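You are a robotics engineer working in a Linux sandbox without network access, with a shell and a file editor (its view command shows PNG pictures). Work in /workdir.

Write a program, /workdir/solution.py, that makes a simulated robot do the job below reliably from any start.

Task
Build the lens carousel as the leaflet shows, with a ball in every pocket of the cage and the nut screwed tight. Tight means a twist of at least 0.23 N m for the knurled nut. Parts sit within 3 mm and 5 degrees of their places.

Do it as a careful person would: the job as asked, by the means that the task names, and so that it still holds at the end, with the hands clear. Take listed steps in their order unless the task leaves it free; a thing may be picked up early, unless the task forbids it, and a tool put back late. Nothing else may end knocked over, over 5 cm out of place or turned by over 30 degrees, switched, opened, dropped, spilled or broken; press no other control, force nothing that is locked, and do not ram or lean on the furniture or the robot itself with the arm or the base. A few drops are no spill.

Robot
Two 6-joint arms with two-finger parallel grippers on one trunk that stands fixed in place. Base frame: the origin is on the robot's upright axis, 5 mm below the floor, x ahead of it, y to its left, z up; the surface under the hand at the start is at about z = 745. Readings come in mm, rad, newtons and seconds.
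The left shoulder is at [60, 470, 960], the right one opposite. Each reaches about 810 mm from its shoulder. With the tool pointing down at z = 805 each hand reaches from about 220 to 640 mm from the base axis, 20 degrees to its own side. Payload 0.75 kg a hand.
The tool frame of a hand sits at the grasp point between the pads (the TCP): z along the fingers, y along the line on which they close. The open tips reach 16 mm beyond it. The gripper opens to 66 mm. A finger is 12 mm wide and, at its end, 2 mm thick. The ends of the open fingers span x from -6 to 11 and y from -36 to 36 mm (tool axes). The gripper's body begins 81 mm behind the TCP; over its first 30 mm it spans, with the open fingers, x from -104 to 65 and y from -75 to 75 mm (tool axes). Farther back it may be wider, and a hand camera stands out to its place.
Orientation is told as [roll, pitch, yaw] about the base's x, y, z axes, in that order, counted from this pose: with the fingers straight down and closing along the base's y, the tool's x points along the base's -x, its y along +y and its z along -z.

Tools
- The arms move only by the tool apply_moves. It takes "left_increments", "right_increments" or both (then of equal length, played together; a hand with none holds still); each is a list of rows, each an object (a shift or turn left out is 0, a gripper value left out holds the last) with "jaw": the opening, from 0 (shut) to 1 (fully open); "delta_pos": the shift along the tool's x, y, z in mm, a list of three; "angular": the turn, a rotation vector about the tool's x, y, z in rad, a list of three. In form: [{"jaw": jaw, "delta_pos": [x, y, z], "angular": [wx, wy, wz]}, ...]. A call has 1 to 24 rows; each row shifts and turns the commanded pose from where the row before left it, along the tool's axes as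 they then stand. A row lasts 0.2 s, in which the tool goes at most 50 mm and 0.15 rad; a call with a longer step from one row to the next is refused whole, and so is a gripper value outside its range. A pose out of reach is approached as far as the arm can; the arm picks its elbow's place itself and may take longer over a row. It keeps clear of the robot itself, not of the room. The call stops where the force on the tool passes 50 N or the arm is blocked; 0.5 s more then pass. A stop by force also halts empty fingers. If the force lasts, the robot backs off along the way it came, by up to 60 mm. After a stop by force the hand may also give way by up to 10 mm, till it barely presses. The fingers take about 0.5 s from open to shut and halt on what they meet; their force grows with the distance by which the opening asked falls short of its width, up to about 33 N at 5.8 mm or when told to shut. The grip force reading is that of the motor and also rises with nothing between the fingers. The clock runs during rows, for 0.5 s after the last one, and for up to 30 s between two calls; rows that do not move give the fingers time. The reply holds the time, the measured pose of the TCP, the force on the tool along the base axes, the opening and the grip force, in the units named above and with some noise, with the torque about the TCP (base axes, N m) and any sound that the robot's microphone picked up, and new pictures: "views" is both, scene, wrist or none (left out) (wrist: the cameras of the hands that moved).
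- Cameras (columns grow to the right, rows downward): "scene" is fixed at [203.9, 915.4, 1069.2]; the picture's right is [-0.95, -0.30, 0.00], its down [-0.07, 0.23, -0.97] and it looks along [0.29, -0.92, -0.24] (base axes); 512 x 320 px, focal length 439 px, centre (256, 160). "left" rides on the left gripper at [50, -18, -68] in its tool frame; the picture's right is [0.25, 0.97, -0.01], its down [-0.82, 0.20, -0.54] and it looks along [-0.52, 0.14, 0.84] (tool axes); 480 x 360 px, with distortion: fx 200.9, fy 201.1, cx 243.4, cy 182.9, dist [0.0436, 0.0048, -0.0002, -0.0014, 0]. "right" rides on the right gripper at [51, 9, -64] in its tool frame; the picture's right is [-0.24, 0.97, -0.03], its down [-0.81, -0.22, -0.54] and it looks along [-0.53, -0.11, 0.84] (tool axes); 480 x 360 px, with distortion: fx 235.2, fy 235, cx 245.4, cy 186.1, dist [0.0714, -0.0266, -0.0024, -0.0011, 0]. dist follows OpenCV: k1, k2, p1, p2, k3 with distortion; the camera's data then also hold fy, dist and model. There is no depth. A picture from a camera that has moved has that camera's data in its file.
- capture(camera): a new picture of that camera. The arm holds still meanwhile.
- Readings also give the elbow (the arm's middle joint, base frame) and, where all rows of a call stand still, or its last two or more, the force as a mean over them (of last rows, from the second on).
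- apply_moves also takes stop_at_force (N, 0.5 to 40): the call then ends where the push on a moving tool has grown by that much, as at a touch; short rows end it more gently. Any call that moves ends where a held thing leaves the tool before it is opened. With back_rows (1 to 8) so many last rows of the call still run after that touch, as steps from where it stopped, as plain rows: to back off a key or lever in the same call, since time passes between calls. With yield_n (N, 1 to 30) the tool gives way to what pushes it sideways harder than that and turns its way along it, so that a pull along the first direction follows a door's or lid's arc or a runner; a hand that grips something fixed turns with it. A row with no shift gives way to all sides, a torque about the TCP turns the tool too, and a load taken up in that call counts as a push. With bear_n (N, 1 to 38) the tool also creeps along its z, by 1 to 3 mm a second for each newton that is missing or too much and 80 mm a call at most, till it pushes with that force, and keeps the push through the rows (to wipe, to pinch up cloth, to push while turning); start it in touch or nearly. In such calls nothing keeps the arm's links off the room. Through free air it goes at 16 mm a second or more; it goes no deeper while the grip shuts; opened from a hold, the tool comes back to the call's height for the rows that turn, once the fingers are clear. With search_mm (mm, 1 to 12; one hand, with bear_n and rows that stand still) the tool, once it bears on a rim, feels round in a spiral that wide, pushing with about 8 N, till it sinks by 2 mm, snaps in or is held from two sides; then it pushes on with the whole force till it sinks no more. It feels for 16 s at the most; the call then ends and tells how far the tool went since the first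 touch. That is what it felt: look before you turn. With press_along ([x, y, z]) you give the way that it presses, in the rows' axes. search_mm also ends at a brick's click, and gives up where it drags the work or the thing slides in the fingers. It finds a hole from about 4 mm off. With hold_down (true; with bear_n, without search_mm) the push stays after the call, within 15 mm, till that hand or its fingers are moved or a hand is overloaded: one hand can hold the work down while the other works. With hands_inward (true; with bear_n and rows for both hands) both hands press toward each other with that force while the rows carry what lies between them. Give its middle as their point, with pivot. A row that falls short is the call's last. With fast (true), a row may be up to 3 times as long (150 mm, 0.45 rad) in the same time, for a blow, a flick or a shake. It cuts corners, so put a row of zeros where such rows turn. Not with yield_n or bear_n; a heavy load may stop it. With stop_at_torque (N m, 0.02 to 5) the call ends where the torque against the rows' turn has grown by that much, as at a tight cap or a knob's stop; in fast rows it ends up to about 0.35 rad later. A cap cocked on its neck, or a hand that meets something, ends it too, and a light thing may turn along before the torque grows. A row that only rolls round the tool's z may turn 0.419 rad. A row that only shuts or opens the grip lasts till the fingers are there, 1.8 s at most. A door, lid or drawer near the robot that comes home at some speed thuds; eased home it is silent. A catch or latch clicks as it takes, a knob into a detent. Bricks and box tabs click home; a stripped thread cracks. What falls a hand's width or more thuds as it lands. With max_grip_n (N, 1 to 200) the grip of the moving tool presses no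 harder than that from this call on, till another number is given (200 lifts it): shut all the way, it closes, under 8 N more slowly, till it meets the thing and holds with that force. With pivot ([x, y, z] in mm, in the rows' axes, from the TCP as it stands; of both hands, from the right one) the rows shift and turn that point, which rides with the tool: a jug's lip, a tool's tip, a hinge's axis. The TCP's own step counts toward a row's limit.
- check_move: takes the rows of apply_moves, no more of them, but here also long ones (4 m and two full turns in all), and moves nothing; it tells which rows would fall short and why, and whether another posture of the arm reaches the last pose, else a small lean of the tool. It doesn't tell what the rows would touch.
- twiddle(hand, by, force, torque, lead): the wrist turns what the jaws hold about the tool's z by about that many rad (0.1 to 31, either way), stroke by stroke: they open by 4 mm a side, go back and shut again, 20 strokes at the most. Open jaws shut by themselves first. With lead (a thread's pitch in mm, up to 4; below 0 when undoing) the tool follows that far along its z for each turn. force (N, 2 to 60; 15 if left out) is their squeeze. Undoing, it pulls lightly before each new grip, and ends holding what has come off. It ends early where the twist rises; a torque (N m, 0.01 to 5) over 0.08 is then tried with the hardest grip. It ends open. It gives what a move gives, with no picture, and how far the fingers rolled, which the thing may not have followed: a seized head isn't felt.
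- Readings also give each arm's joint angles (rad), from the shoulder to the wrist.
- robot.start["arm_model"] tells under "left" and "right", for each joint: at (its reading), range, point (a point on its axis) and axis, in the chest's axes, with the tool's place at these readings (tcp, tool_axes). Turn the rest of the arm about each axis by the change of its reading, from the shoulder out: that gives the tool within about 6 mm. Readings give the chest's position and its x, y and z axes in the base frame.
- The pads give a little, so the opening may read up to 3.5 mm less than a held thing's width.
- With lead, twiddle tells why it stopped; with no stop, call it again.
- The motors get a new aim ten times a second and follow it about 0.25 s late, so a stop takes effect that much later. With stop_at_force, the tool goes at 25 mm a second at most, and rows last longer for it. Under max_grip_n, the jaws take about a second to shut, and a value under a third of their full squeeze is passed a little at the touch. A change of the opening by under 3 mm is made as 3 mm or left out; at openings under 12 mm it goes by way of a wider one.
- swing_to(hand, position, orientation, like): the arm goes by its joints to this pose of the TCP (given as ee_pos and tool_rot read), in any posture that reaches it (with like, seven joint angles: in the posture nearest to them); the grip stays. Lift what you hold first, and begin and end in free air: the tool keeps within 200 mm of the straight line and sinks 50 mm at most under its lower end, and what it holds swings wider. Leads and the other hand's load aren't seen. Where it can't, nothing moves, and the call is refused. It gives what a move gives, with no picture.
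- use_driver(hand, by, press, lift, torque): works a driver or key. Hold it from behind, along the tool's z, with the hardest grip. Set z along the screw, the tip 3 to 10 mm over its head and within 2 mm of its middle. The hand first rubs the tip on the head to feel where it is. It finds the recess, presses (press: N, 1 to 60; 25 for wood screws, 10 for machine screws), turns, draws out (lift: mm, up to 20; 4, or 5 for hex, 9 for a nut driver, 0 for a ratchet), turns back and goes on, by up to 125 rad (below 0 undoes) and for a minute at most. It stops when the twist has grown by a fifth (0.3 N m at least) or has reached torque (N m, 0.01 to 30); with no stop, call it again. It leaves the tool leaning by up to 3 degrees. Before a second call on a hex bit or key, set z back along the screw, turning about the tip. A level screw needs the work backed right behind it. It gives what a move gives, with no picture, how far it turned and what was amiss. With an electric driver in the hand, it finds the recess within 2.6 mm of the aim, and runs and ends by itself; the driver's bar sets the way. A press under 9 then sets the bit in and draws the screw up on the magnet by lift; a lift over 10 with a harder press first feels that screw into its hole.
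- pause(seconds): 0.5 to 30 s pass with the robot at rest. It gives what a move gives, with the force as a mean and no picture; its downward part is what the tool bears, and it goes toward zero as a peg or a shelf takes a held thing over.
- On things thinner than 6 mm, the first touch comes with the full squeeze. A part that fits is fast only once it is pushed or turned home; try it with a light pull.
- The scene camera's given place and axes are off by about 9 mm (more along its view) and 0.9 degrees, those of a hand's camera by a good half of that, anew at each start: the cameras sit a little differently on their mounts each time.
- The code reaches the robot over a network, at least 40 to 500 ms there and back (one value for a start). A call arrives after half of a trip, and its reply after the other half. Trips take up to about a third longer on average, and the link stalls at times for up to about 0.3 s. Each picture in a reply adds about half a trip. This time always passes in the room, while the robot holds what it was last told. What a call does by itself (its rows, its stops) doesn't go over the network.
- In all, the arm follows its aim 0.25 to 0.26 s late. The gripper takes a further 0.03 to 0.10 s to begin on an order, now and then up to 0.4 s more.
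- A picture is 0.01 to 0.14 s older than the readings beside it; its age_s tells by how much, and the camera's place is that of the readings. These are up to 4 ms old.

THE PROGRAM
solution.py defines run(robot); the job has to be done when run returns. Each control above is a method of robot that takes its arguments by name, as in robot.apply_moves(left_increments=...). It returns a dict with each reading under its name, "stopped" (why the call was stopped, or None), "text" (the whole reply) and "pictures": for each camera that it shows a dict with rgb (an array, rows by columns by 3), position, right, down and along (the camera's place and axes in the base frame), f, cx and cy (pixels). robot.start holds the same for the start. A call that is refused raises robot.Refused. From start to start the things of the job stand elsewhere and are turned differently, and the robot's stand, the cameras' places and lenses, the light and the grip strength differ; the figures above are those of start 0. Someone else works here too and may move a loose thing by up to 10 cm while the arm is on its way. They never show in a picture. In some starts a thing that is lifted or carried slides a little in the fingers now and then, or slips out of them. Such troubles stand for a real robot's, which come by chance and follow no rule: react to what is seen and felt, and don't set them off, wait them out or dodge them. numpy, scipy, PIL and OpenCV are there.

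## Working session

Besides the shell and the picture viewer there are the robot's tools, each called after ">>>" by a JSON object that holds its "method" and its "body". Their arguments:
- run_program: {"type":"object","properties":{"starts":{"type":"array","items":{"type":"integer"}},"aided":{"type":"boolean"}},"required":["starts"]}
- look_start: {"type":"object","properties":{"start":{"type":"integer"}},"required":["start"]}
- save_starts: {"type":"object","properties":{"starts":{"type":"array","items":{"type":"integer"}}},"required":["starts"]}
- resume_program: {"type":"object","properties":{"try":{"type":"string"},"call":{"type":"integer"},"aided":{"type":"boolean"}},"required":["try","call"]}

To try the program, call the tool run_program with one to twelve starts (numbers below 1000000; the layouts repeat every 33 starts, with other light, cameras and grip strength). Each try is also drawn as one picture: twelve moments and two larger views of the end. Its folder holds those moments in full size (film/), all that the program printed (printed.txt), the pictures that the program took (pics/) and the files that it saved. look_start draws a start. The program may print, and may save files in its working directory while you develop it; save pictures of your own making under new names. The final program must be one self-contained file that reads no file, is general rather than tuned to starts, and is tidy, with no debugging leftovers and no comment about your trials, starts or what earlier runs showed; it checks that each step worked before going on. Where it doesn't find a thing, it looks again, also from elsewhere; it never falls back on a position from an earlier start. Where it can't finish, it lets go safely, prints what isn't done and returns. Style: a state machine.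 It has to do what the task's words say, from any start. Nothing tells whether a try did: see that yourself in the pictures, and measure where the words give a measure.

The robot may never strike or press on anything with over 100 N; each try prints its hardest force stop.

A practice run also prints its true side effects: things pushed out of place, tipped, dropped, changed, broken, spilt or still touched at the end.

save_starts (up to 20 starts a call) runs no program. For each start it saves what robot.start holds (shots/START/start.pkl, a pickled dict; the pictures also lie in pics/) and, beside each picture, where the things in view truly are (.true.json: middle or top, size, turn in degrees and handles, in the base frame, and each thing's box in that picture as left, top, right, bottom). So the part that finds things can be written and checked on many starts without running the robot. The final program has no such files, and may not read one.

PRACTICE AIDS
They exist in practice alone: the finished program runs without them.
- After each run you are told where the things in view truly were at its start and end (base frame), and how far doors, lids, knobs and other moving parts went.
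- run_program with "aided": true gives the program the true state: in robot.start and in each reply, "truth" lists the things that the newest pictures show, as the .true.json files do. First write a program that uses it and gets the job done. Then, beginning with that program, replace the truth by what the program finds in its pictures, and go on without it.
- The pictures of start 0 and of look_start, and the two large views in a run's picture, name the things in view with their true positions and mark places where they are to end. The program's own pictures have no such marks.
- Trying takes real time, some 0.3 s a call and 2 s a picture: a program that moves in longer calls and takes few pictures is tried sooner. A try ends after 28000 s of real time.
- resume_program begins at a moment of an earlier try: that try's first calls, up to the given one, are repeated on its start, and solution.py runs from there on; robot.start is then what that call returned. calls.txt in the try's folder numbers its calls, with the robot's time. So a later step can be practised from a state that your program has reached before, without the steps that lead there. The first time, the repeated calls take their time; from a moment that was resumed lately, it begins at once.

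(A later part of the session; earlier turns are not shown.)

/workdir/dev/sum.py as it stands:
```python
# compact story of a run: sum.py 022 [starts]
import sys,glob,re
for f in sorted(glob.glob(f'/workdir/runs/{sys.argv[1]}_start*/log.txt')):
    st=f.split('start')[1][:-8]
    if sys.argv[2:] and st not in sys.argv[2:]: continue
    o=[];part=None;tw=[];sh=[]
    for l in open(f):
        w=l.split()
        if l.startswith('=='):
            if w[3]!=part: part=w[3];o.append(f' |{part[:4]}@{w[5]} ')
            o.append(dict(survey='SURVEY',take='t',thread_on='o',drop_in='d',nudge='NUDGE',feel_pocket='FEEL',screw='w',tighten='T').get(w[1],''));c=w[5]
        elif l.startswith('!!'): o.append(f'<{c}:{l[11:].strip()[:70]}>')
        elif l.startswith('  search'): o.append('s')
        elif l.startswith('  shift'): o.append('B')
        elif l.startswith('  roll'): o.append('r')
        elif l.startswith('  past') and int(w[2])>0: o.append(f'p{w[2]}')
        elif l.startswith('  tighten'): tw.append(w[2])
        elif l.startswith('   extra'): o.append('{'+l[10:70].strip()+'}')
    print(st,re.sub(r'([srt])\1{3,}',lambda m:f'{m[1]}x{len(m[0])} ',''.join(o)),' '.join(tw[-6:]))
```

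>>> {"method": "run_program", "body": {"starts": [64,65,97,98,90,92,83,84,82,87], "aided": true}}

```text
start 64: the program ran to its end; ended at 1072 s after 714 calls; force stops 0; side effects: none; picture: runs/027_start64/film.png
truly, at the start (base frame, mm): spindle base middle [432.0, 135.0, 789.0], turned -70.0 degrees; grooved race middle [477.0, -40.0, 768.0], turned -110.0 degrees; bronze bush middle [388.0, -129.0, 778.0], turned 52.0 degrees; ball cage middle [517.0, -260.0, 762.0], turned 105.0 degrees; steel ball middle [334.0, 421.0, 765.0], turned -4.0 degrees; steel ball middle [338.0, 310.0, 765.0], turned -65.0 degrees; steel ball middle [342.0, 501.0, 765.0], turned 7.0 degrees; steel ball middle [292.0, 459.0, 771.0], turned 112.0 degrees; steel ball middle [288.0, 331.0, 769.0], turned -93.0 degrees; steel ball middle [291.0, 291.0, 765.0], turned 94.0 degrees; steel ball middle [383.0, 311.0, 765.0], turned 1.0 degrees; steel ball middle [551.0, 295.0, 756.0], turned -27.0 degrees; steel ball middle [417.0, 307.0, 765.0], turned -109.0 degrees; thrust disc middle [348.0, -47.0, 763.0], turned 173.0 degrees; acacia platter middle [424.0, 418.0, 769.0], turned -168.0 degrees; brass washer middle [378.0, -214.0, 765.0], turned -108.0 degrees
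truly, at the end (base frame, mm): spindle base middle [422.0, 138.0, 789.0], turned -72.0 degrees; grooved race middle [421.0, 138.0, 768.0], turned -58.0 degrees; ball cage middle [421.0, 139.0, 777.0], turned 125.0 degrees; acacia platter middle [422.0, 138.0, 799.0], turned 156.0 degrees; brass washer middle [422.0, 138.0, 814.0], turned -126.0 degrees; knurled nut middle [422.0, 138.0, 823.0], turned 19.0 degrees; platter board middle [399.0, 398.0, 757.0], turned -93.0 degrees
The carousel is built and the nut is tight.

start 65: the program ran to its end; ended at 1077 s after 836 calls; force stops 0; side effects: none; picture: runs/027_start65/film.png
truly, at the start (base frame, mm): spindle base middle [405.0, 28.0, 770.0], turned -106.0 degrees; grooved race middle [425.0, -154.0, 750.0], turned 59.0 degrees; bronze bush middle [274.0, -331.0, 760.0], turned 73.0 degrees; ball cage middle [393.0, -338.0, 746.0], turned -170.0 degrees; steel ball middle [329.0, 439.0, 748.0], turned -25.0 degrees; steel ball middle [431.0, 237.0, 748.0], turned 67.0 degrees; steel ball middle [429.0, 172.0, 739.0], turned -3.0 degrees; steel ball middle [546.0, 214.0, 739.0], turned -31.0 degrees; thrust disc middle [302.0, -146.0, 745.0], turned -67.0 degrees; acacia platter middle [429.0, 346.0, 752.0], turned -88.0 degrees; brass washer middle [319.0, -309.0, 748.0], turned -76.0 degrees; knurled nut middle [223.0, -346.0, 741.0], turned 75.0 degrees; platter board middle [401.0, 334.0, 740.0], turned -109.0 degrees; bearing board middle [361.0, -214.0, 742.0], turned -93.0 degrees; carousel leaflet middle [685.0, 8.0, 864.0], turned -87.0 degrees
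truly, at the end (base frame, mm): spindle base middle [431.0, 68.0, 770.0], turned -130.0 degrees; grooved race middle [430.0, 68.0, 750.0], turned 95.0 degrees; ball cage middle [431.0, 68.0, 759.0], turned -121.0 degrees; acacia platter middle [432.0, 68.0, 780.0], turned -143.0 degrees; brass washer middle [431.0, 68.0, 795.0], turned -124.0 degrees; knurled nut middle [431.0, 68.0, 803.0], turned -129.0 degrees; platter board middle [403.0, 333.0, 740.0], turned -110.0 degrees; bearing board middle [362.0, -214.0, 742.0], turned -93.0 degrees
The carousel is built and the nut is tight.

start 97: the program ran to its end; ended at 1026 s after 697 calls; force stops 0; side effects: none; picture: runs/027_start97/film.png
truly, at the start (base frame, mm): spindle base middle [432.0, 135.0, 789.0], turned -70.0 degrees; grooved race middle [477.0, -40.0, 768.0], turned -110.0 degrees; bronze bush middle [388.0, -129.0, 778.0], turned 52.0 degrees; ball cage middle [517.0, -260.0, 762.0], turned 105.0 degrees; steel ball middle [334.0, 421.0, 765.0], turned 2.0 degrees; steel ball middle [338.0, 310.0, 765.0], turned -65.0 degrees; steel ball middle [344.0, 504.0, 765.0], turned -27.0 degrees; steel ball middle [292.0, 459.0, 771.0], turned 112.0 degrees; steel ball middle [288.0, 331.0, 769.0], turned -93.0 degrees; steel ball middle [291.0, 291.0, 765.0], turned 94.0 degrees; steel ball middle [383.0, 311.0, 765.0], turned 1.0 degrees; steel ball middle [551.0, 295.0, 756.0], turned -27.0 degrees; steel ball middle [417.0, 307.0, 765.0], turned -109.0 degrees; thrust disc middle [348.0, -47.0, 763.0], turned 173.0 degrees; acacia platter middle [424.0, 418.0, 769.0], turned -168.0 degrees; brass washer middle [378.0, -214.0, 765.0], turned -108.0 degrees
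truly, at the end (base frame, mm): spindle base middle [429.0, 140.0, 789.0], turned -70.0 degrees; grooved race middle [429.0, 140.0, 768.0], turned -69.0 degrees; ball cage middle [429.0, 140.0, 777.0], turned 113.0 degrees; acacia platter middle [430.0, 140.0, 799.0], turned 158.0 degrees; brass washer middle [430.0, 140.0, 814.0], turned -124.0 degrees; knurled nut middle [429.0, 140.0, 823.0], turned 15.0 degrees; platter board middle [399.0, 398.0, 757.0], turned -93.0 degrees
The carousel is built and the nut is tight.

start 98: the program ran to its end; ended at 1044 s after 790 calls; force stops 0; side effects: none; picture: runs/027_start98/film.png
truly, at the start (base frame, mm): spindle base middle [405.0, 28.0, 770.0], turned -106.0 degrees; grooved race middle [425.0, -154.0, 750.0], turned 59.0 degrees; bronze bush middle [274.0, -331.0, 760.0], turned 73.0 degrees; ball cage middle [393.0, -339.0, 746.0], turned -170.0 degrees; steel ball middle [336.0, 482.0, 748.0], turned 106.0 degrees; steel ball middle [331.0, 400.0, 748.0], turned 53.0 degrees; steel ball middle [318.0, 338.0, 748.0], turned -19.0 degrees; steel ball middle [294.0, 342.0, 752.0], turned -109.0 degrees; steel ball middle [329.0, 439.0, 748.0], turned -25.0 degrees; steel ball middle [303.0, 277.0, 748.0], turned -59.0 degrees; steel ball middle [431.0, 237.0, 748.0], turned 67.0 degrees; steel ball middle [429.0, 172.0, 739.0], turned -3.0 degrees; steel ball middle [546.0, 214.0, 739.0], turned -31.0 degrees; thrust disc middle [302.0, -146.0, 745.0], turned -67.0 degrees; acacia platter middle [429.0, 346.0, 752.0], turned -88.0 degrees; brass washer middle [319.0, -309.0, 748.0], turned -76.0 degrees
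truly, at the end (base frame, mm): spindle base middle [402.0, 32.0, 770.0], turned -121.0 degrees; grooved race middle [402.0, 32.0, 750.0], turned 25.0 degrees; acacia platter middle [401.0, 32.0, 780.0], turned -162.0 degrees; brass washer middle [402.0, 32.0, 795.0], turned -117.0 degrees; knurled nut middle [402.0, 32.0, 803.0], turned -69.0 degrees; platter board middle [402.0, 334.0, 740.0], turned -109.0 degrees; bearing board middle [360.0, -213.0, 742.0], turned -93.0 degrees
The carousel is built and the nut is tight.

start 90: the program ran to its end; ended at 1075 s after 686 calls; force stops 0; side effects: none; picture: runs/027_start90/film.png
truly, at the start (base frame, mm): spindle base middle [456.0, 43.0, 787.0], turned -90.0 degrees; grooved race middle [478.0, -189.0, 765.0], turned -97.0 degrees; bronze bush middle [307.0, -270.0, 776.0], turned -125.0 degrees; ball cage middle [490.0, -361.0, 761.0], turned -108.0 degrees; steel ball middle [562.0, 193.0, 762.0], turned 117.0 degrees; steel ball middle [430.0, 423.0, 762.0], turned -70.0 degrees; steel ball middle [445.0, 222.0, 762.0], turned -127.0 degrees; steel ball middle [388.0, 402.0, 762.0], turned 78.0 degrees; steel ball middle [332.0, 249.0, 767.0], turned -101.0 degrees; steel ball middle [339.0, 206.0, 762.0], turned -33.0 degrees; steel ball middle [595.0, 201.0, 753.0], turned 56.0 degrees; steel ball middle [425.0, 159.0, 753.0], turned -128.0 degrees; steel ball middle [475.0, 207.0, 762.0], turned 29.0 degrees; thrust disc middle [343.0, -150.0, 760.0], turned 42.0 degrees; acacia platter middle [485.0, 320.0, 767.0], turned 7.0 degrees; brass washer middle [320.0, -327.0, 763.0], turned -91.0 degrees
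truly, at the end (base frame, mm): spindle base middle [442.0, 63.0, 787.0], turned -81.0 degrees; grooved race middle [441.0, 63.0, 765.0], turned -40.0 degrees; ball cage middle [441.0, 63.0, 775.0], turned -56.0 degrees; acacia platter middle [441.0, 63.0, 798.0], turned -20.0 degrees; brass washer middle [441.0, 62.0, 814.0], turned -97.0 degrees; knurled nut middle [442.0, 63.0, 823.0], turned -34.0 degrees; platter board middle [455.0, 303.0, 754.0], turned -101.0 degrees; bearing board middle [386.0, -231.0, 757.0], turned -106.0 degrees
The carousel is built and the nut is tight.

start 92: the program ran to its end; ended at 1026 s after 681 calls; force stops 0; side effects: none; picture: runs/027_start92/film.png
truly, at the start (base frame, mm): spindle base middle [456.0, 29.0, 785.0], turned -112.0 degrees; grooved race middle [479.0, -173.0, 762.0], turned 64.0 degrees; bronze bush middle [228.0, -300.0, 774.0], turned 49.0 degrees; ball cage middle [332.0, -139.0, 757.0], turned 27.0 degrees; steel ball middle [559.0, 147.0, 759.0], turned 120.0 degrees; steel ball middle [421.0, 346.0, 759.0], turned 15.0 degrees; steel ball middle [420.0, 412.0, 759.0], turned -116.0 degrees; steel ball middle [377.0, 285.0, 764.0], turned -101.0 degrees; steel ball middle [399.0, 232.0, 759.0], turned 88.0 degrees; steel ball middle [525.0, 189.0, 759.0], turned 178.0 degrees; steel ball middle [524.0, 148.0, 759.0], turned -12.0 degrees; steel ball middle [575.0, 189.0, 759.0], turned 18.0 degrees; steel ball middle [605.0, 173.0, 759.0], turned -178.0 degrees; thrust disc middle [444.0, -317.0, 756.0], turned -101.0 degrees; acacia platter middle [532.0, 311.0, 764.0], turned -57.0 degrees; brass washer middle [323.0, -330.0, 759.0], turned -108.0 degrees
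truly, at the end (base frame, mm): spindle base middle [414.0, 66.0, 785.0], turned -122.0 degrees; grooved race middle [413.0, 66.0, 762.0], turned 112.0 degrees; ball cage middle [413.0, 66.0, 772.0], turned 28.0 degrees; acacia platter middle [413.0, 66.0, 797.0], turned -97.0 degrees; brass washer middle [413.0, 66.0, 814.0], turned -135.0 degrees; knurled nut middle [414.0, 66.0, 824.0], turned -39.0 degrees; bearing board middle [388.0, -228.0, 753.0], turned -102.0 degrees; platter board middle [500.0, 294.0, 750.0], turned -101.0 degrees
The carousel is built and the nut is tight.

start 83: the program ran to its end; ended at 1243 s after 727 calls; force stops 0; side effects: none; picture: runs/027_start83/film.png
truly, at the start (base frame, mm): spindle base middle [398.0, 46.0, 778.0], turned -74.0 degrees; grooved race middle [465.0, -137.0, 757.0], turned -88.0 degrees; bronze bush middle [293.0, -321.0, 767.0], turned -16.0 degrees; ball cage middle [468.0, -274.0, 752.0], turned 49.0 degrees; steel ball middle [239.0, 444.0, 754.0], turned -146.0 degrees; steel ball middle [383.0, 453.0, 754.0], turned 164.0 degrees; steel ball middle [277.0, 341.0, 754.0], turned -96.0 degrees; steel ball middle [256.0, 302.0, 758.0], turned -91.0 degrees; steel ball middle [258.0, 211.0, 754.0], turned -115.0 degrees; steel ball middle [483.0, 198.0, 754.0], turned 8.0 degrees; steel ball middle [403.0, 155.0, 745.0], turned 41.0 degrees; steel ball middle [388.0, 210.0, 754.0], turned 134.0 degrees; steel ball middle [492.0, 309.0, 754.0], turned 6.0 degrees; thrust disc middle [339.0, -136.0, 752.0], turned 111.0 degrees; acacia platter middle [388.0, 348.0, 758.0], turned 60.0 degrees; brass washer middle [363.0, -306.0, 754.0], turned -85.0 degrees
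truly, at the end (base frame, mm): spindle base middle [398.0, 46.0, 778.0], turned -74.0 degrees; grooved race middle [398.0, 45.0, 757.0], turned -108.0 degrees; ball cage middle [399.0, 46.0, 766.0], turned 79.0 degrees; acacia platter middle [399.0, 45.0, 788.0], turned 27.0 degrees; brass washer middle [398.0, 47.0, 803.0], turned -116.0 degrees; knurled nut middle [398.0, 46.0, 812.0], turned -147.0 degrees; platter board middle [361.0, 332.0, 746.0], turned -92.0 degrees; bearing board middle [402.0, -207.0, 749.0], turned -91.0 degrees
The carousel is built and the nut is tight.

start 84: the program ran to its end; ended at 2320 s after 1245 calls; force stops 1, the hardest at 54 N; side effects: none; picture: runs/027_start84/film.png
truly, at the start (base frame, mm): spindle base middle [490.0, 14.0, 789.0], turned -72.0 degrees; grooved race middle [548.0, -190.0, 767.0], turned 119.0 degrees; bronze bush middle [656.0, -328.0, 769.0], turned -97.0 degrees; ball cage middle [574.0, -324.0, 763.0], turned -25.0 degrees; steel ball middle [236.0, 379.0, 764.0], turned 159.0 degrees; steel ball middle [303.0, 340.0, 764.0], turned -12.0 degrees; steel ball middle [290.0, 382.0, 764.0], turned 33.0 degrees; steel ball middle [280.0, 229.0, 769.0], turned -78.0 degrees; steel ball middle [410.0, 209.0, 764.0], turned 122.0 degrees; steel ball middle [356.0, 144.0, 764.0], turned 151.0 degrees; steel ball middle [590.0, 329.0, 756.0], turned 145.0 degrees; steel ball middle [334.0, 179.0, 764.0], turned -103.0 degrees; steel ball middle [499.0, 124.0, 756.0], turned -135.0 degrees; thrust disc middle [414.0, -220.0, 762.0], turned -93.0 degrees; acacia platter middle [399.0, 307.0, 769.0], turned -160.0 degrees; brass washer middle [479.0, -381.0, 765.0], turned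 101.0 degrees
truly, at the end (base frame, mm): spindle base middle [434.0, 58.0, 789.0], turned -48.0 degrees; grooved race middle [434.0, 58.0, 767.0], turned 159.0 degrees; bronze bush middle [434.0, 58.0, 792.0], turned -50.0 degrees; ball cage middle [434.0, 57.0, 777.0], turned 14.0 degrees; steel ball middle [398.0, 32.0, 776.0], turned -152.0 degrees; steel ball middle [473.0, 38.0, 776.0], turned -23.0 degrees; steel ball middle [451.0, 18.0, 776.0], turned -2.0 degrees; steel ball middle [422.0, 15.0, 776.0], turned -150.0 degrees; steel ball middle [460.0, 94.0, 776.0], turned 103.0 degrees; steel ball middle [390.0, 62.0, 776.0], turned 110.0 degrees; steel ball middle [693.0, 301.0, 756.0], turned 64.0 degrees; steel ball middle [477.0, 68.0, 776.0], turned 9.0 degrees; steel ball middle [431.0, 102.0, 776.0], turned 69.0 degrees; thrust disc middle [412.0, -220.0, 762.0], turned -94.0 degrees; acacia platter middle [405.0, 306.0, 769.0], turned -163.0 degrees; brass washer middle [477.0, -381.0, 765.0], turned 101.0 degrees
Not done: the ball is not in place; the disc is not in place; the platter is not in place; the washer is not in place; the nut is not in place; the nut is not tight
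The last trouble was: stopped in row 1 (left hand): the force on the tool passed its limit at 54 N (the readings are from after the stop); the commanded pose is now the measured one

start 82: the program ran to its end; ended at 1273 s after 902 calls; force stops 0; side effects: none; picture: runs/027_start82/film.png
truly, at the start (base frame, mm): spindle base middle [522.0, 19.0, 782.0], turned -83.0 degrees; grooved race middle [527.0, -189.0, 761.0], turned -84.0 degrees; bronze bush middle [368.0, -320.0, 771.0], turned 112.0 degrees; ball cage middle [585.0, -336.0, 756.0], turned -100.0 degrees; steel ball middle [347.0, 391.0, 758.0], turned 91.0 degrees; steel ball middle [358.0, 338.0, 758.0], turned 155.0 degrees; steel ball middle [363.0, 278.0, 758.0], turned -55.0 degrees; steel ball middle [347.0, 244.0, 762.0], turned -86.0 degrees; steel ball middle [355.0, 185.0, 758.0], turned -111.0 degrees; steel ball middle [395.0, 165.0, 762.0], turned -86.0 degrees; steel ball middle [552.0, 194.0, 758.0], turned -84.0 degrees; steel ball middle [587.0, 226.0, 758.0], turned 66.0 degrees; steel ball middle [342.0, 133.0, 749.0], turned -85.0 degrees; thrust disc middle [390.0, -186.0, 756.0], turned -149.0 degrees; acacia platter middle [476.0, 304.0, 763.0], turned -40.0 degrees; brass washer middle [416.0, -357.0, 758.0], turned 75.0 degrees
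truly, at the end (base frame, mm): spindle base middle [414.0, 59.0, 782.0], turned -144.0 degrees; grooved race middle [414.0, 60.0, 761.0], turned -108.0 degrees; ball cage middle [413.0, 59.0, 770.0], turned -117.0 degrees; acacia platter middle [413.0, 58.0, 792.0], turned -135.0 degrees; brass washer middle [414.0, 59.0, 808.0], turned 0.0 degrees; knurled nut middle [414.0, 59.0, 817.0], turned -124.0 degrees; platter board middle [460.0, 278.0, 750.0], turned -85.0 degrees; bearing board middle [454.0, -256.0, 753.0], turned -90.0 degrees
The carousel is built and the nut is tight.

start 87: the program ran to its end; ended at 1172 s after 771 calls; force stops 0; side effects: none; picture: runs/027_start87/film.png
truly, at the start (base frame, mm): spindle base middle [465.0, 47.0, 785.0], turned -73.0 degrees; grooved race middle [509.0, -148.0, 765.0], turned -105.0 degrees; bronze bush middle [604.0, -271.0, 766.0], turned 169.0 degrees; ball cage middle [521.0, -281.0, 761.0], turned 96.0 degrees; steel ball middle [315.0, 300.0, 762.0], turned -3.0 degrees; steel ball middle [465.0, 194.0, 762.0], turned 8.0 degrees; steel ball middle [330.0, 270.0, 762.0], turned -96.0 degrees; steel ball middle [416.0, 141.0, 754.0], turned -164.0 degrees; steel ball middle [350.0, 150.0, 762.0], turned -92.0 degrees; steel ball middle [530.0, 253.0, 762.0], turned -108.0 degrees; steel ball middle [438.0, 206.0, 762.0], turned 77.0 degrees; steel ball middle [336.0, 182.0, 767.0], turned 71.0 degrees; steel ball middle [523.0, 236.0, 762.0], turned 12.0 degrees; thrust disc middle [387.0, -160.0, 760.0], turned 162.0 degrees; acacia platter middle [428.0, 313.0, 766.0], turned -173.0 degrees; brass washer middle [423.0, -319.0, 762.0], turned 92.0 degrees
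truly, at the end (base frame, mm): spindle base middle [414.0, 48.0, 785.0], turned -58.0 degrees; grooved race middle [414.0, 48.0, 765.0], turned -121.0 degrees; acacia platter middle [415.0, 47.0, 794.0], turned 168.0 degrees; brass washer middle [414.0, 48.0, 809.0], turned 77.0 degrees; knurled nut middle [414.0, 48.0, 818.0], turned -176.0 degrees; platter board middle [414.0, 287.0, 754.0], turned -72.0 degrees; bearing board middle [453.0, -220.0, 757.0], turned -86.0 degrees
The carousel is built and the nut is tight.
```

```bash
cd /workdir && python dev/sum.py 027; cat tmp/mem.txt | tail -3
```

```text
64  |None@1 SURVEY |race@39 toNUDGE |bush@89 to |cage@122 to |ball@159 tdtdtdtdtdtdtdtdstsstd |disc@400 to |plat@431 to |wash@463 to |nut@493 top1 |[]@527 wrx7 wT 0.39 0.41 0.44 0.41 0.41 0.44
65  |None@1 SURVEY |race@39 Bto |bush@110 to |cage@142 to |ball@177 tdtdtdtdtdtdtdtdsstsx5 tstssstd |disc@505 to |plat@542 to |wash@582 top1 |nut@617 to<630:the right hand cannot get there>top1 |[]@682 wwrx6 wT 0.43 0.42 0.43 0.44 0.45 0.48
82  |None@1 SURVEY |race@39 Bto |bush@98 top4 |cage@131 to |ball@165 tdFEELtdtdtdtdtdtdt<364:the fingers do not get down beside the ball>tt<391:the fingers do not get down beside the ball>tdstst<455:the fingers do not get down beside the ball>tstsst<498:the fingers do not get down beside the ball>tstst<538:the fingers do not get down beside the ball>tstd |disc@601 to |plat@638 to |wash@678 to |nut@711 top1 |[]@740 wwrx7 wT 0.35 0.39 0.42 0.38 0.43 0.44
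83  |None@1 SURVEY |race@39 to<60:stopped in row 3 (right hand): the held thing left the tool; the comma>sto<90:stopped in row 5 (right hand): the held thing left the tool; the comma>sto |bush@146 to |cage@177 to |ball@210 tdtdtdtdtdtdtdtdtd |disc@459 to |plat@497 to |wash@534 to |nut@566 to |[]@593 wwrx7 wT 0.37 0.38 0.39 0.41 0.35 0.49
84  |None@1 SURVEY |race@39 B<43:stopped in row 8 (left hand): the held thing left the tool; the comman>Btop2 |bush@112 ssstop1 |cage@160 to |ball@192 tdtdtdtdtdtdtdttststtsssttsttststtdststsstsstststsst<550:the fingers do not get down beside the ball>tst<577:the fingers do not get down beside the ball>tstststsx5 tsststssstsx8 SURVEYtstststd<809:the base is not to be seen>t<823:the fingers do not get down beside the ball>tsstsx8 tsststssstsx7 tsx5 tsx6 SURVEYtst<1093:the fingers do not get down beside the ball>t<1112:the fingers do not get down beside the ball>tstsx5 tsx4 tsstst<1206:stopped in row 1 (left hand): the force on the tool passed its limit a>tstss 
87  |None@1 SURVEY |race@39 BtoNUDGE |bush@120 to |cage@161 to |ball@195 tdtdtdtdtdtdtdtdtd |disc@447 top1 |plat@485 to |wash@522 to |nut@554 to |[]@586 wwrx6 wT 0.2 0.28 0.28 0.3 0.3 0.38
90  |None@1 SURVEY |race@39 Bto |bush@96 to |cage@122 to |ball@158 tdtdtdtdtdttdtdtdssstd |disc@421 top1 |plat@458 to |wash@498 top3 |nut@536 top1 |[]@571 wwrx7 wT 0.13 0.3 0.42 0.43 0.4
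92  |None@1 SURVEY |race@39 Bto |bush@97 to |cage@126 top1 |ball@162 tdtdtdtdtdtdtdtdsstd |disc@426 to |plat@462 to |wash@500 to |nut@533 to |[]@561 wwrx8 wT 0.22 0.24 0.3 0.34 0.33 0.45
97  |None@1 SURVEY |race@39 to<56:stopped in row 6 (left hand): the held thing left the tool; the comman>sto |bush@104 to |cage@141 to |ball@179 tdtdtdtdtdtdtdtdtd |disc@415 to |plat@447 to |wash@476 top6 |nut@514 to |[]@548 wrx7 wT 0.4 0.36 0.39 0.39 0.4 0.43
98  |None@1 SURVEY |race@39 to |bush@83 top1 |cage@113 to |ball@148 tdtdtdtdtdtdtdtdsstsx6 td |disc@436 to |plat@474 to |wash@515 top4 |nut@550 tsto |[]@589 wwrx6 BwT 0.31 0.34 0.36 0.38 0.33 0.34
18:31 1371
18:43 1320
18:49 1269
```

```bash
cd /workdir && cat src/f_job.py
```

```text
# ---------------------------------------------------------------- the job

# Where the left hand takes its survey pictures: x, y, z, heading and lean. The right one mirrors them.
SURVEY = np.array([(270, 130, 980, -0.3, 0.0), (350, 30, 950, -0.8, 0.1), (440, 140, 930, -0.4, 0.1),
                   (260, 240, 920, -0.5, 0.0), (400, 280, 990, 0.3, 0.0), (470, 330, 925, -0.5, 0.15),
                   (270, 380, 950, 0.1, 0.0), (450, 480, 930, 0.4, 0.0), (300, 520, 960, -0.3, 0.0)])
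SPINDLE_TOP, BUSH_TOP, BOSS_TOP = BASE.height, SEATS[BUSH] + BUSH.height, SEATS[BUSH]
# The rims that each part has to pass on its way down, and the height at which it is let go.
GATES = {RACE: ([BOSS_TOP], None), BUSH: ([SPINDLE_TOP], 25), CAGE: ([SPINDLE_TOP, BUSH_TOP], 24.5),
         DISC: ([SPINDLE_TOP, BUSH_TOP], 39), PLATTER: ([SPINDLE_TOP, BUSH_TOP], 41),
         WASHER: ([SPINDLE_TOP], 72), NUT: ([SPINDLE_TOP], None)}
PITCH = 1.25
SNUG, TIGHT = 0.1, 0.23  # N m
MOST_TROUBLES, MOST_SURVEYS, MOST_SLIDES, MOST_NUDGES, MOST_STEPS = 25, 5, 6, 4, 400
FAILED_MEASUREMENTS = (ArithmeticError, LookupError, ValueError, cv2.error)  # as when a view shows too little


class Assembly:
    """The state machine: each state does one step and returns the state that follows."""

    def __init__(self, robot):
        self.robot = robot
        self.hands = [Hand(robot, "right"), Hand(robot, "left")]
        self.hand, self.scene = self.hands[0], None
        self.part = self.plan = None  # the part in work and how it is held
        self.hint = None  # where the part that is wanted next was last known to be
        self.searched, self.taken = [], []  # the spots where it has been sought, and the parts as they were picked up
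        self.doubt = None  # a pocket that has to be felt
        self.surveys = self.slides = self.nudges = self.troubles = 0
        self.last_trouble = None
        self.snug = self.tight = False

    def run(self):
        state, steps = self.survey, 0
        while state and self.troubles < MOST_TROUBLES and steps < MOST_STEPS:
            log('==', state.__name__, self.hand.arm.side, self.scene and self.scene.missing[:1] and self.scene.missing[0].name, self.hand.arm.reply['time'], len(_CALLS))  #D
            state, steps = self.attempt(state), steps + 1
        if self.scene:
            self.attempt(self.recover)
            for hand in self.hands:
                self.attempt(hand.park)
        self.report()

    def attempt(self, state):
        try:
            return state()
        except (Trouble, self.robot.Refused, *FAILED_MEASUREMENTS) as trouble:
            log('!! TROUBLE', trouble, '' if isinstance(trouble, Trouble) else 'BUG ' + __import__('traceback').format_exc())  #D
            self.troubles, self.last_trouble = self.troubles + 1, trouble
            if not self.scene:
                return self.survey
            return self.release if state == self.recover else self.recover

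    def report(self):
        undone = [f"the {kind.name} is not in place" for kind in (self.scene.missing if self.scene else SEATS)]
        undone += ["the nut is not tight"] * (not self.tight)
        print("Not done: " + "; ".join(undone) if undone else "The carousel is built and the nut is tight.")
        if undone and self.last_trouble:
            print(f"The last trouble was: {self.last_trouble}")

    @property
    def other(self):
        return self.hands[self.hand is self.hands[0]]

    @property
    def nearest(self):
        """The hand that stands nearest to the base."""
        return min(self.hands, key=lambda hand: flat(self.scene.base.foot - hand.arm.shoulder))

    def use(self, hand):
        self.hands[hand is self.hands[0]].park()
        self.hand = hand

    def survey(self):
        """Looks over the whole table with both hands, each time from a little elsewhere."""
        shifted = SURVEY + np.random.default_rng(self.surveys).uniform(-1, 1, SURVEY.shape) * [20, 25, 10, 0.2, 0]
        self.surveys += 1
        if self.surveys > MOST_SURVEYS:
            return None
        views = []
        if not self.scene:
            self.hands[1].arm.move(SURVEY[-1, :3], attitude(0.0))
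        for hand in self.hands:
            if self.scene:
                self.use(hand)
            hand.arm.set_jaw(FULL_OPENING)
            for x, y, z, heading, lean in shifted[::-hand.arm.sign]:
                go = hand.travel if self.scene else hand.arm.move
                go(np.array([x, y * hand.arm.sign, z]), attitude(heading * hand.arm.sign, lean))
                views.append(hand.camera.look())
            if self.surveys == 1:
                hand.camera.fit_mount(views[-len(SURVEY):])
        for view in views:
            view.update()
        if not self.scene:
            spots = calibrate([hand.arm for hand in self.hands], views)
            self.scene = self.hands[0].scene = self.hands[1].scene = Scene(TopView(views, *TABLE_AREA, 1.6), spots)
            log('  base', self.scene.base.foot, self.scene.size * 170, truth('base'))  #D
        elif not self.scene.find_stack(TopView(views, *TABLE_AREA, 1.6)):
            return self.survey
        self.scene.find_loose(self.scene.top)
        self.search_from(self.hint)
        self.use(self.nearest)
        return self.inspect

    def awkwardness(self, spots, allowance=0.0):
        """How much the hands would have to lean to work at these spots; the nut needs one upright."""
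        excess = np.array([flat(spots - hand.arm.shoulder - hand.arm.error[6:]) for hand in self.hands])
        excess -= WRIST_REACH + allowance
        return (np.clip(excess / 216 - 0.25, 0, None) ** 2).sum(0) + 0.02 * np.clip(excess.min(0) + 40, 0, None)

    def fetch_base(self):
        """Slides the base over bare table if it stands too far from the hands."""
        scene, base = self.scene, self.scene.base
        shifts = lattice(*[np.arange(-160, 161, 5.0)] * 2, [0])
        room = sample(scene.room, scene.top.pixels(base.foot + np.linspace(0, 1, 20)[:, None, None] * shifts))
        shifts = shifts[room.min(0) >= min(BASE.radius * scene.size + 9, room[0, 0] - 1)]
        costs = self.awkwardness(base.foot + shifts) + 0.0003 * flat(shifts)
        if costs.min() > self.awkwardness(base.foot, 12) - 0.04 or self.slides == MOST_SLIDES:
            return self.choose if scene.missing else self.screw
        if self.hand is not self.nearest:
            self.use(self.nearest)
            return self.inspect
        self.slides += 1
        hand, arm, shift = self.hand, self.hand.arm, shifts[costs.argmin()]
        log('  shift', shift, [flat(base.foot + shift - h.arm.shoulder).round() for h in self.hands])  #D
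        handle = [part for part in scene.built() if part.kind in (BASE, BUSH, DISC, PLATTER)][-1]
        tip, axes = hold_pose(handle, *hand.stance(handle, LEANS, lift=70, stack=False)[1:])
        hand.close_on(handle, tip, axes)
        hand.check_grip(handle)
        arm.move(*arm.within_reach(tip + shift, axes), step=10, learn=0, slack=60)
        if flat(arm.tip - arm.goal[0]) > 12:
            arm.move(at_height(1.7 * arm.goal[0] - 0.7 * arm.tip, tip[2]), step=10, learn=0, slack=60)
            arm.relax()
        scene.base = base.moved(at_height(arm.tip - tip, 0))
        hand.let_go(14)
        return self.inspect

    def inspect(self):
        """Looks closely at the carousel: where it stands and whether the next part is seated on it."""
        scene, before, views = self.scene, self.scene.base.foot, self.hand.study_stack()
        if NUT in scene.stack:
            scene.stack.remove(NUT)
        kind = scene.missing[0]
        expected = kind is not BALL and all(part.kind is not kind for part in scene.loose)
        if not scene.locate_stack(views, [scene.seat(kind)] * expected):
            return self.survey
        if flat(scene.base.foot - before) > 25:
            return self.inspect
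        if kind is BALL:
            self.doubt = scene.doubtful_pocket(views)
            if self.doubt:
                return self.feel_pocket
        else:
            self.part = scene.seated(kind, views)
        if scene.filled.all() if kind is BALL else self.part:
            scene.stack.append(kind)
            scene.loose = [part for part in scene.loose if part.kind is not kind]
            self.search_from(None)
            if kind is CAGE:
                scene.read_cage(views)
        elif expected and self.hand is not self.nearest:
            self.use(self.nearest)
            return self.inspect
        elif expected:
            stuck = [confirm(scene.seat(kind, height), views, scene.built(), 9, 9) for height in GATES[kind][0]]
            self.part = max(stuck, key=lambda part: part.score)
            log('  stuck?', self.part.foot - scene.base.foot, self.part.score)  #D
            if plausible(self.part) and kind is RACE and self.nudges < MOST_NUDGES:
                return self.nudge
            if plausible(self.part):
                scene.loose.append(self.part)
        return self.fetch_base

    def feel_pocket(self):
        """Shuts the fingers over a pocket to learn whether it holds a ball."""
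        hand, (index, seen) = self.hand, self.doubt
        ball = self.scene.ball_seats()[index].moved(3.5 * UP)
        hand.close_on(ball, *hold_pose(ball, *hand.stance(ball.moved(6 * UP), LEANS)[1:]))
        self.scene.note_pocket(index, seen, hand.arm.opening > 5)
        hand.let_go(8)
        return self.inspect

    def nudge(self):
        """Pushes a race that hangs on the boss toward the middle, so that it drops."""
        scene, hand = self.scene, self.hand
        self.nudges += 1
        outward = direction(bearing(self.part.foot - scene.base.foot))
        rim = scene.base.foot + scene.size * (RACE.radius * outward + 13.3 * UP)
        ends = [Part(BALL, rim + way * outward, 1.0) for way in (flat(self.part.foot - scene.base.foot) + 12, -5)]
        plan = hand.stance(max(ends, key=lambda end: flat(end.foot - hand.arm.shoulder)), LEANS, stack=False)[1:]
        (start, axes), (finish, _) = (hold_pose(end, *plan) for end in ends)
        hand.arm.set_jaw(0)
        hand.travel(start + 20 * UP, axes)
        hand.arm.descend(start)
        hand.arm.move(finish, step=4, learn=0)
        hand.arm.move(start, step=10, learn=0)
        hand.rise(100)
        return self.inspect

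    def route(self, hand, part, drawbacks=None):
        """How a hand best takes a part so that it can also set it down: cost, heading, lean and side."""
        scene = self.scene
        if part.kind is BALL:
            take = hand.stance(part, LEANS, drawbacks=drawbacks)
            return (take[0] + self.best_pocket(hand)[0], *take[1:])
        best = np.inf, 0, 0, 1
        for lean, side in lattice(LEANS, (1, -1) if part.kind is RACE else (1,)):
            if 2 * lean ** 2 < best[0]:
                take = hand.stance(part, [lean], [side], drawbacks=drawbacks)
                give = hand.stance(scene.seat(part.kind), [lean], [side], 110 - SEATS[part.kind], stack=False)
                best = min(best, (take[0] + give[0], *take[1:]))
        return best

    def best_pocket(self, hand):
        """The empty pocket that is farthest from the hand: cost, heading, lean and side, and the seat."""
        seats = [seat for seat, filled in zip(self.scene.ball_seats(), self.scene.filled) if not filled]
        seat = max(seats, key=lambda seat: flat(seat.foot - hand.arm.shoulder))
        return (*hand.stance(seat.moved(9 * UP), LEANS), seat)

    def choose(self):
        """Picks the next part and the hand for it."""
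        kind = self.scene.missing[0]
        leads = [part for part in self.scene.loose if part.kind is kind]
        if not leads:
            return self.search
        self.part = min(leads, key=self.scene.tries)
        costs = [self.route(hand, self.part)[0] - 0.03 * (hand is self.hand) for hand in self.hands]
        log('  costs', costs)  #D
        if min(costs) == np.inf or self.scene.tries(self.part) >= MOST_TRIES:
            self.scene.loose.remove(self.part)
            self.scene.tried.append(self.part)
            return self.choose
        if self.hands[np.argmin(costs)] is not self.hand:
            self.use(self.hands[np.argmin(costs)])
            return self.sight_base
        return self.take

    def sight_base(self):
        """Measures the base anew with the hand that is to set the part on it."""
        before = self.scene.base.foot
        found = self.scene.locate_stack(self.hand.study_stack())
        return self.take if found and flat(self.scene.base.foot - before) < 12 else self.inspect

    def search(self):
        """Looks closely for the next part at the likeliest spot that has not been searched yet."""
        scene, kind = self.scene, self.scene.missing[0]
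        company = [part.foot for part in scene.loose + self.taken if (part.kind in (BALL, PLATTER)) == (kind is BALL)]
        hint = np.mean(company or [scene.base.foot], 0) if self.hint is None else self.hint
        spots = at_height(hint, scene.table + 9) + lattice(np.arange(-550, 551, 110), np.arange(-1120, 1121, 140), [0])
        for spot in sorted(spots, key=lambda spot: flat(spot - hint)):
            spans = [flat(spot - hand.arm.shoulder) - 100 * (hand is self.hand) for hand in self.hands]
            if (scene.on_table(spot) > 0 and min(spans) < 700 and flat(spot - hint) < 150 + 200 * self.surveys
                    and all(flat(spot - other) > 50 for other in self.searched)):
                self.searched.append(spot)
                self.use(self.hands[np.argmin(spans)])
                scene.loose += scene.find_near(kind, self.hand.study(spot, 175), spot)
                log('  search', spot, [(p.foot.round().tolist(), round(p.score, 2)) for p in scene.loose if p.kind is kind], truth('l ball' if kind is BALL else kind.name)[-3:])  #D
                return self.choose
        return self.survey

    def search_from(self, hint):
        """Has the next search begin anew, at a given place or among the other parts."""
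        self.hint, self.searched = hint, []

    def take(self):
        """Looks closely at the next part and picks it up."""
        scene, hand, lead = self.scene, self.hand, self.part
        swing = (0.0, 0.5, -0.5)[scene.tries(lead)]
        scene.tried.append(lead)
        views = hand.study(lead.world(lead.kind.height / 2 * UP), 115 + 0.6 * lead.kind.radius, swing)
        part = confirm(lead, views, scene.near(lead), 7.5, 6)
        log('  close', part.kind.name, part.foot, 'd', part.foot - lead.foot, np.degrees(part.tilt), part.score, 'lead', lead.score, sorted(truth('l ball' if part.kind is BALL else part.kind.name), key=lambda t: flat(t[:3] - part.foot))[:1])  #D
        scene.loose.remove(lead)
        if not plausible(part, 0.8 if swing and part.kind is not BALL else 1.0) or scene.pocketed(part):
            if plausible(lead, 1.5 if lead.kind is BALL else 1.1) and not self.searched:
                self.search_from(lead.foot)
            return self.choose
        scene.loose.insert(0, part)
        cost, *self.plan = self.route(hand, part, hand.drawbacks(part, views, swing))
        log('  plan', cost, np.array(self.plan) * 100)  #D
        if cost == np.inf:
            raise Trouble(f"the {part.kind.name} is out of reach")
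        self.search_from(part.foot)
        hand.pick(part, *hold_pose(part, *self.plan))
        self.taken.append(part)
        return self.drop_in if part.kind is BALL else self.thread_on

    def bring(self, foot, axes, step):
        """Carries the load to a place over the base; returns the view there, or None if the base has moved away."""
        scene, hand, before = self.scene, self.hand, self.scene.base.foot
        hand.travel(*hand.pose_for(foot, axes), step=step)
        view = hand.check_load()
        if hand.load.kind in (CAGE, DISC, PLATTER):
            # These hide the base from their own hand; the other one sees it, if less exactly.
            scene.locate_stack([self.other.camera.look()], [hand.carried()], upright=0.5, beyond=12)
        elif not scene.locate_stack([view], [hand.carried()], upright=0.5):
            raise Trouble("the base is not to be seen")
        return view if flat(scene.base.foot - before) < 12 else None

    def drop_in(self):
        """Sets the ball into an empty pocket."""
        scene, hand = self.scene, self.hand
        _, heading, lean, _, seat = self.best_pocket(hand)
        view = self.bring(seat.foot + 32 * UP, attitude(heading, lean), 16)
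        if not view:
            return self.drop_in
        scene.read_cage([view], [hand.carried()])
        index = np.argmin([flat(other.foot - seat.foot) + 999 * filled
                           for other, filled in zip(scene.ball_seats(), scene.filled)])
        tip = hand.pose_for(scene.ball_seats()[index].foot)[0]
        tip[2] = scene.table + scene.size * (SEATS[CAGE] + CAGE.tubes[0][3]) + 2 + 5.6 * abs(np.sin(lean))
        hand.arm.settle(tip + 8 * UP)
        if hand.arm.descend(tip) > 5:
            raise Trouble("the ball does not go into its pocket")
        hand.check_grip(hand.load)
        hand.let_go(5)
        scene.note_pocket(index, 1.0, True)
        self.search_from(None)
        return self.inspect

    def thread_on(self):
        """Brings the part over the spindle and feels it down to its seat."""
        scene, hand, kind = self.scene, self.hand, self.hand.load.kind
        (_, lean, side), (gates, release) = self.plan, GATES[kind]
        for _ in range(3):
            heading = hand.stance(scene.seat(kind), [lean], [side], 110 - SEATS[kind], stack=False)[1]
            if self.bring(scene.seat(kind, SPINDLE_TOP + 20).foot, attitude(heading, lean), 25):
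                hand.arm.move(*hand.pose_for(scene.seat(kind, SPINDLE_TOP + 12).foot, attitude(heading, lean)))
                if all(self.pass_gate(scene.seat(kind, height).foot) for height in gates):
                    break
        else:
            raise Trouble(f"the {kind.name} does not go on")
        if release:
            hand.lower(scene.seat(kind, release).foot[2])
            log('  lowered', hand.carried().foot - scene.seat(kind).foot)  #D
        self.search_from(scene.base.foot)
        if kind is RACE:
            hand.load = None
            hand.arm.set_jaw(hand.arm.opening + 5)
            hand.arm.move(hand.arm.tip + 2 * UP, learn=0)
        hand.let_go(12 if kind is RACE else 7)
        return self.inspect

    def pass_gate(self, gate):
        """Gets the load's bore over a rim of the carousel."""
        hand, arm, kind = self.hand, self.hand.arm, self.hand.load.kind
        if kind is NUT:
            # It sinks so little that the spindle's height has to be known by touch.
            beside = gate + 7 * arm.goal[1][:, 1]
            arm.settle(hand.pose_for(beside + 5 * UP)[0])
            arm.move(*hand.pose_for(beside), step=5, learn=0, press=8)
            log('  touch', hand.carried().foot - gate)  #D
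            gate = at_height(gate, hand.carried().foot[2])
            arm.move(*hand.pose_for(at_height(beside, gate[2] + 8)), learn=0)
        arm.settle(hand.pose_for(gate + 5 * UP)[0], 1.0, 2.5)
        if kind is RACE:
            # The inner finger lands on the boss, so the race can only be rubbed into its lead-in.
            hand.feel_past(gate, 1.5, 4)
            arm.move(*hand.pose_for(gate), learn=0, press=flat(gate - arm.shoulder) / 55)
            return True
        return hand.feel_past(gate, 2.2 if kind.wide else 1.5)

    def reach_nut(self):
        """Lowers the upright hand round the nut on the spindle."""
        hand, arm = self.hand, self.hand.arm
        tip, axes = hold_pose(self.part, bearing(self.part.foot - arm.shoulder), 0)
        arm.set_jaw(jaw_opening(self.part))
        hand.travel(tip + 25 * UP, axes)
        arm.settle(tip + 16 * UP, 2.5, 4)
        arm.move(tip, step=10, learn=SIDEWAYS_ONLY)

    def grip_nut(self):
        """Takes the nut anew with the wrist rolled back, ready for a stroke."""
        arm = self.hand.arm
        if arm.bend.any():
            arm.relax()
        arm.set_jaw(jaw_opening(self.part))
        arm.roll_back()
        tip, axes = hold_pose(self.part, bearing(-arm.pose()[1][:, 0]), 0)
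        arm.goal = tip + TIP[0] * axes[:, 0], axes
        arm.settle(arm.goal[0], 1.2, 2.0)
        arm.set_jaw(0)
        self.hand.check_grip(self.part)

    def stroke(self):
        """Turns the nut by nearly a full turn; True if it gets snug on the way."""
        arm = self.hand.arm
        self.grip_nut()
        arm.move(arm.tip, learn=0, press=3)
        try:
            arm.roll(5.7, 0.24, stop_at_torque=2 * SNUG)
            snug = arm.reading("ft_torque")[2] > SNUG and arm.feel("ft_torque", 3) > SNUG
        except Trouble:
            snug = True
        log('  roll', arm.q[5], arm.reading("ft_torque")[2], arm.tip, arm.reading("force"))  #D
        tip, axes = arm.pose()
        height = max(self.part.foot[2] - 0.9 * PITCH, self.scene.seat(NUT).foot[2])
        self.part = replace(self.part, foot=at_height(tip - TIP[0] * axes[:, 0], height))
        return snug

    def screw(self):
        """Runs the nut down, stroke by stroke, until it is snug."""
        if self.hand is not self.nearest:
            self.use(self.nearest)
            return self.inspect
        arm = self.hand.arm
        self.reach_nut()
        if self.snug and self.part.foot[2] < self.scene.seat(NUT).foot[2] + 5:
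            return self.tighten
        if self.snug:
            # It binds high on the thread, so it is undone a little before the next strokes.
            self.snug = False
            arm.set_jaw(0)
            arm.roll(-2.4)
            raise Trouble("the nut binds on the thread")
        self.snug = any(self.stroke() for _ in range(12))
        arm.set_jaw(jaw_opening(self.part))
        arm.note_roll()
        self.hand.rise(100)
        return self.inspect

    def tighten(self):
        """Turns the nut tight while pressing on it, so that the base does not turn along."""
        arm, self.snug = self.hand.arm, False
        for push, margin in ((18, 0.12), (26, 0.05)):
            self.grip_nut()
            rest, tip = arm.feel("force", 3), arm.tip
            for press in range(8, 70, 6):
                arm.move(tip, learn=0, press=press)
                if arm.feel("force", 1) - rest > push:
                    break
            for _ in range(25):
                arm.roll(0.025)
                twist = arm.feel("ft_torque", 1)
                log('  tighten', arm.q[5] * 100, twist, arm.tip, arm.reading('force'))  #D
                if twist > TIGHT + margin and arm.feel("ft_torque", 5) > TIGHT + margin:
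                    self.tight = True
                    return None
        raise Trouble("the nut does not get tight")

    def recover(self):
        """Frees the hand: what it still holds goes back to where it lay."""
        hand = self.hand
        if not hand.load or not hand.holds(hand.load):
            return self.release()
        if hand.load.kind in HEAVY:
            hand.lifting_reach -= 25
        hand.put_back()
        return self.inspect

    def release(self):
        """Lets go where the hand is and draws it clear."""
        hand = self.hand
        if hand.load:
            self.search_from(hand.carried().foot)
        if hand.arm.bend.any():
            hand.arm.relax()
        hand.let_go(10)
        return self.inspect


def run(robot):
    Assembly(robot).run()
```

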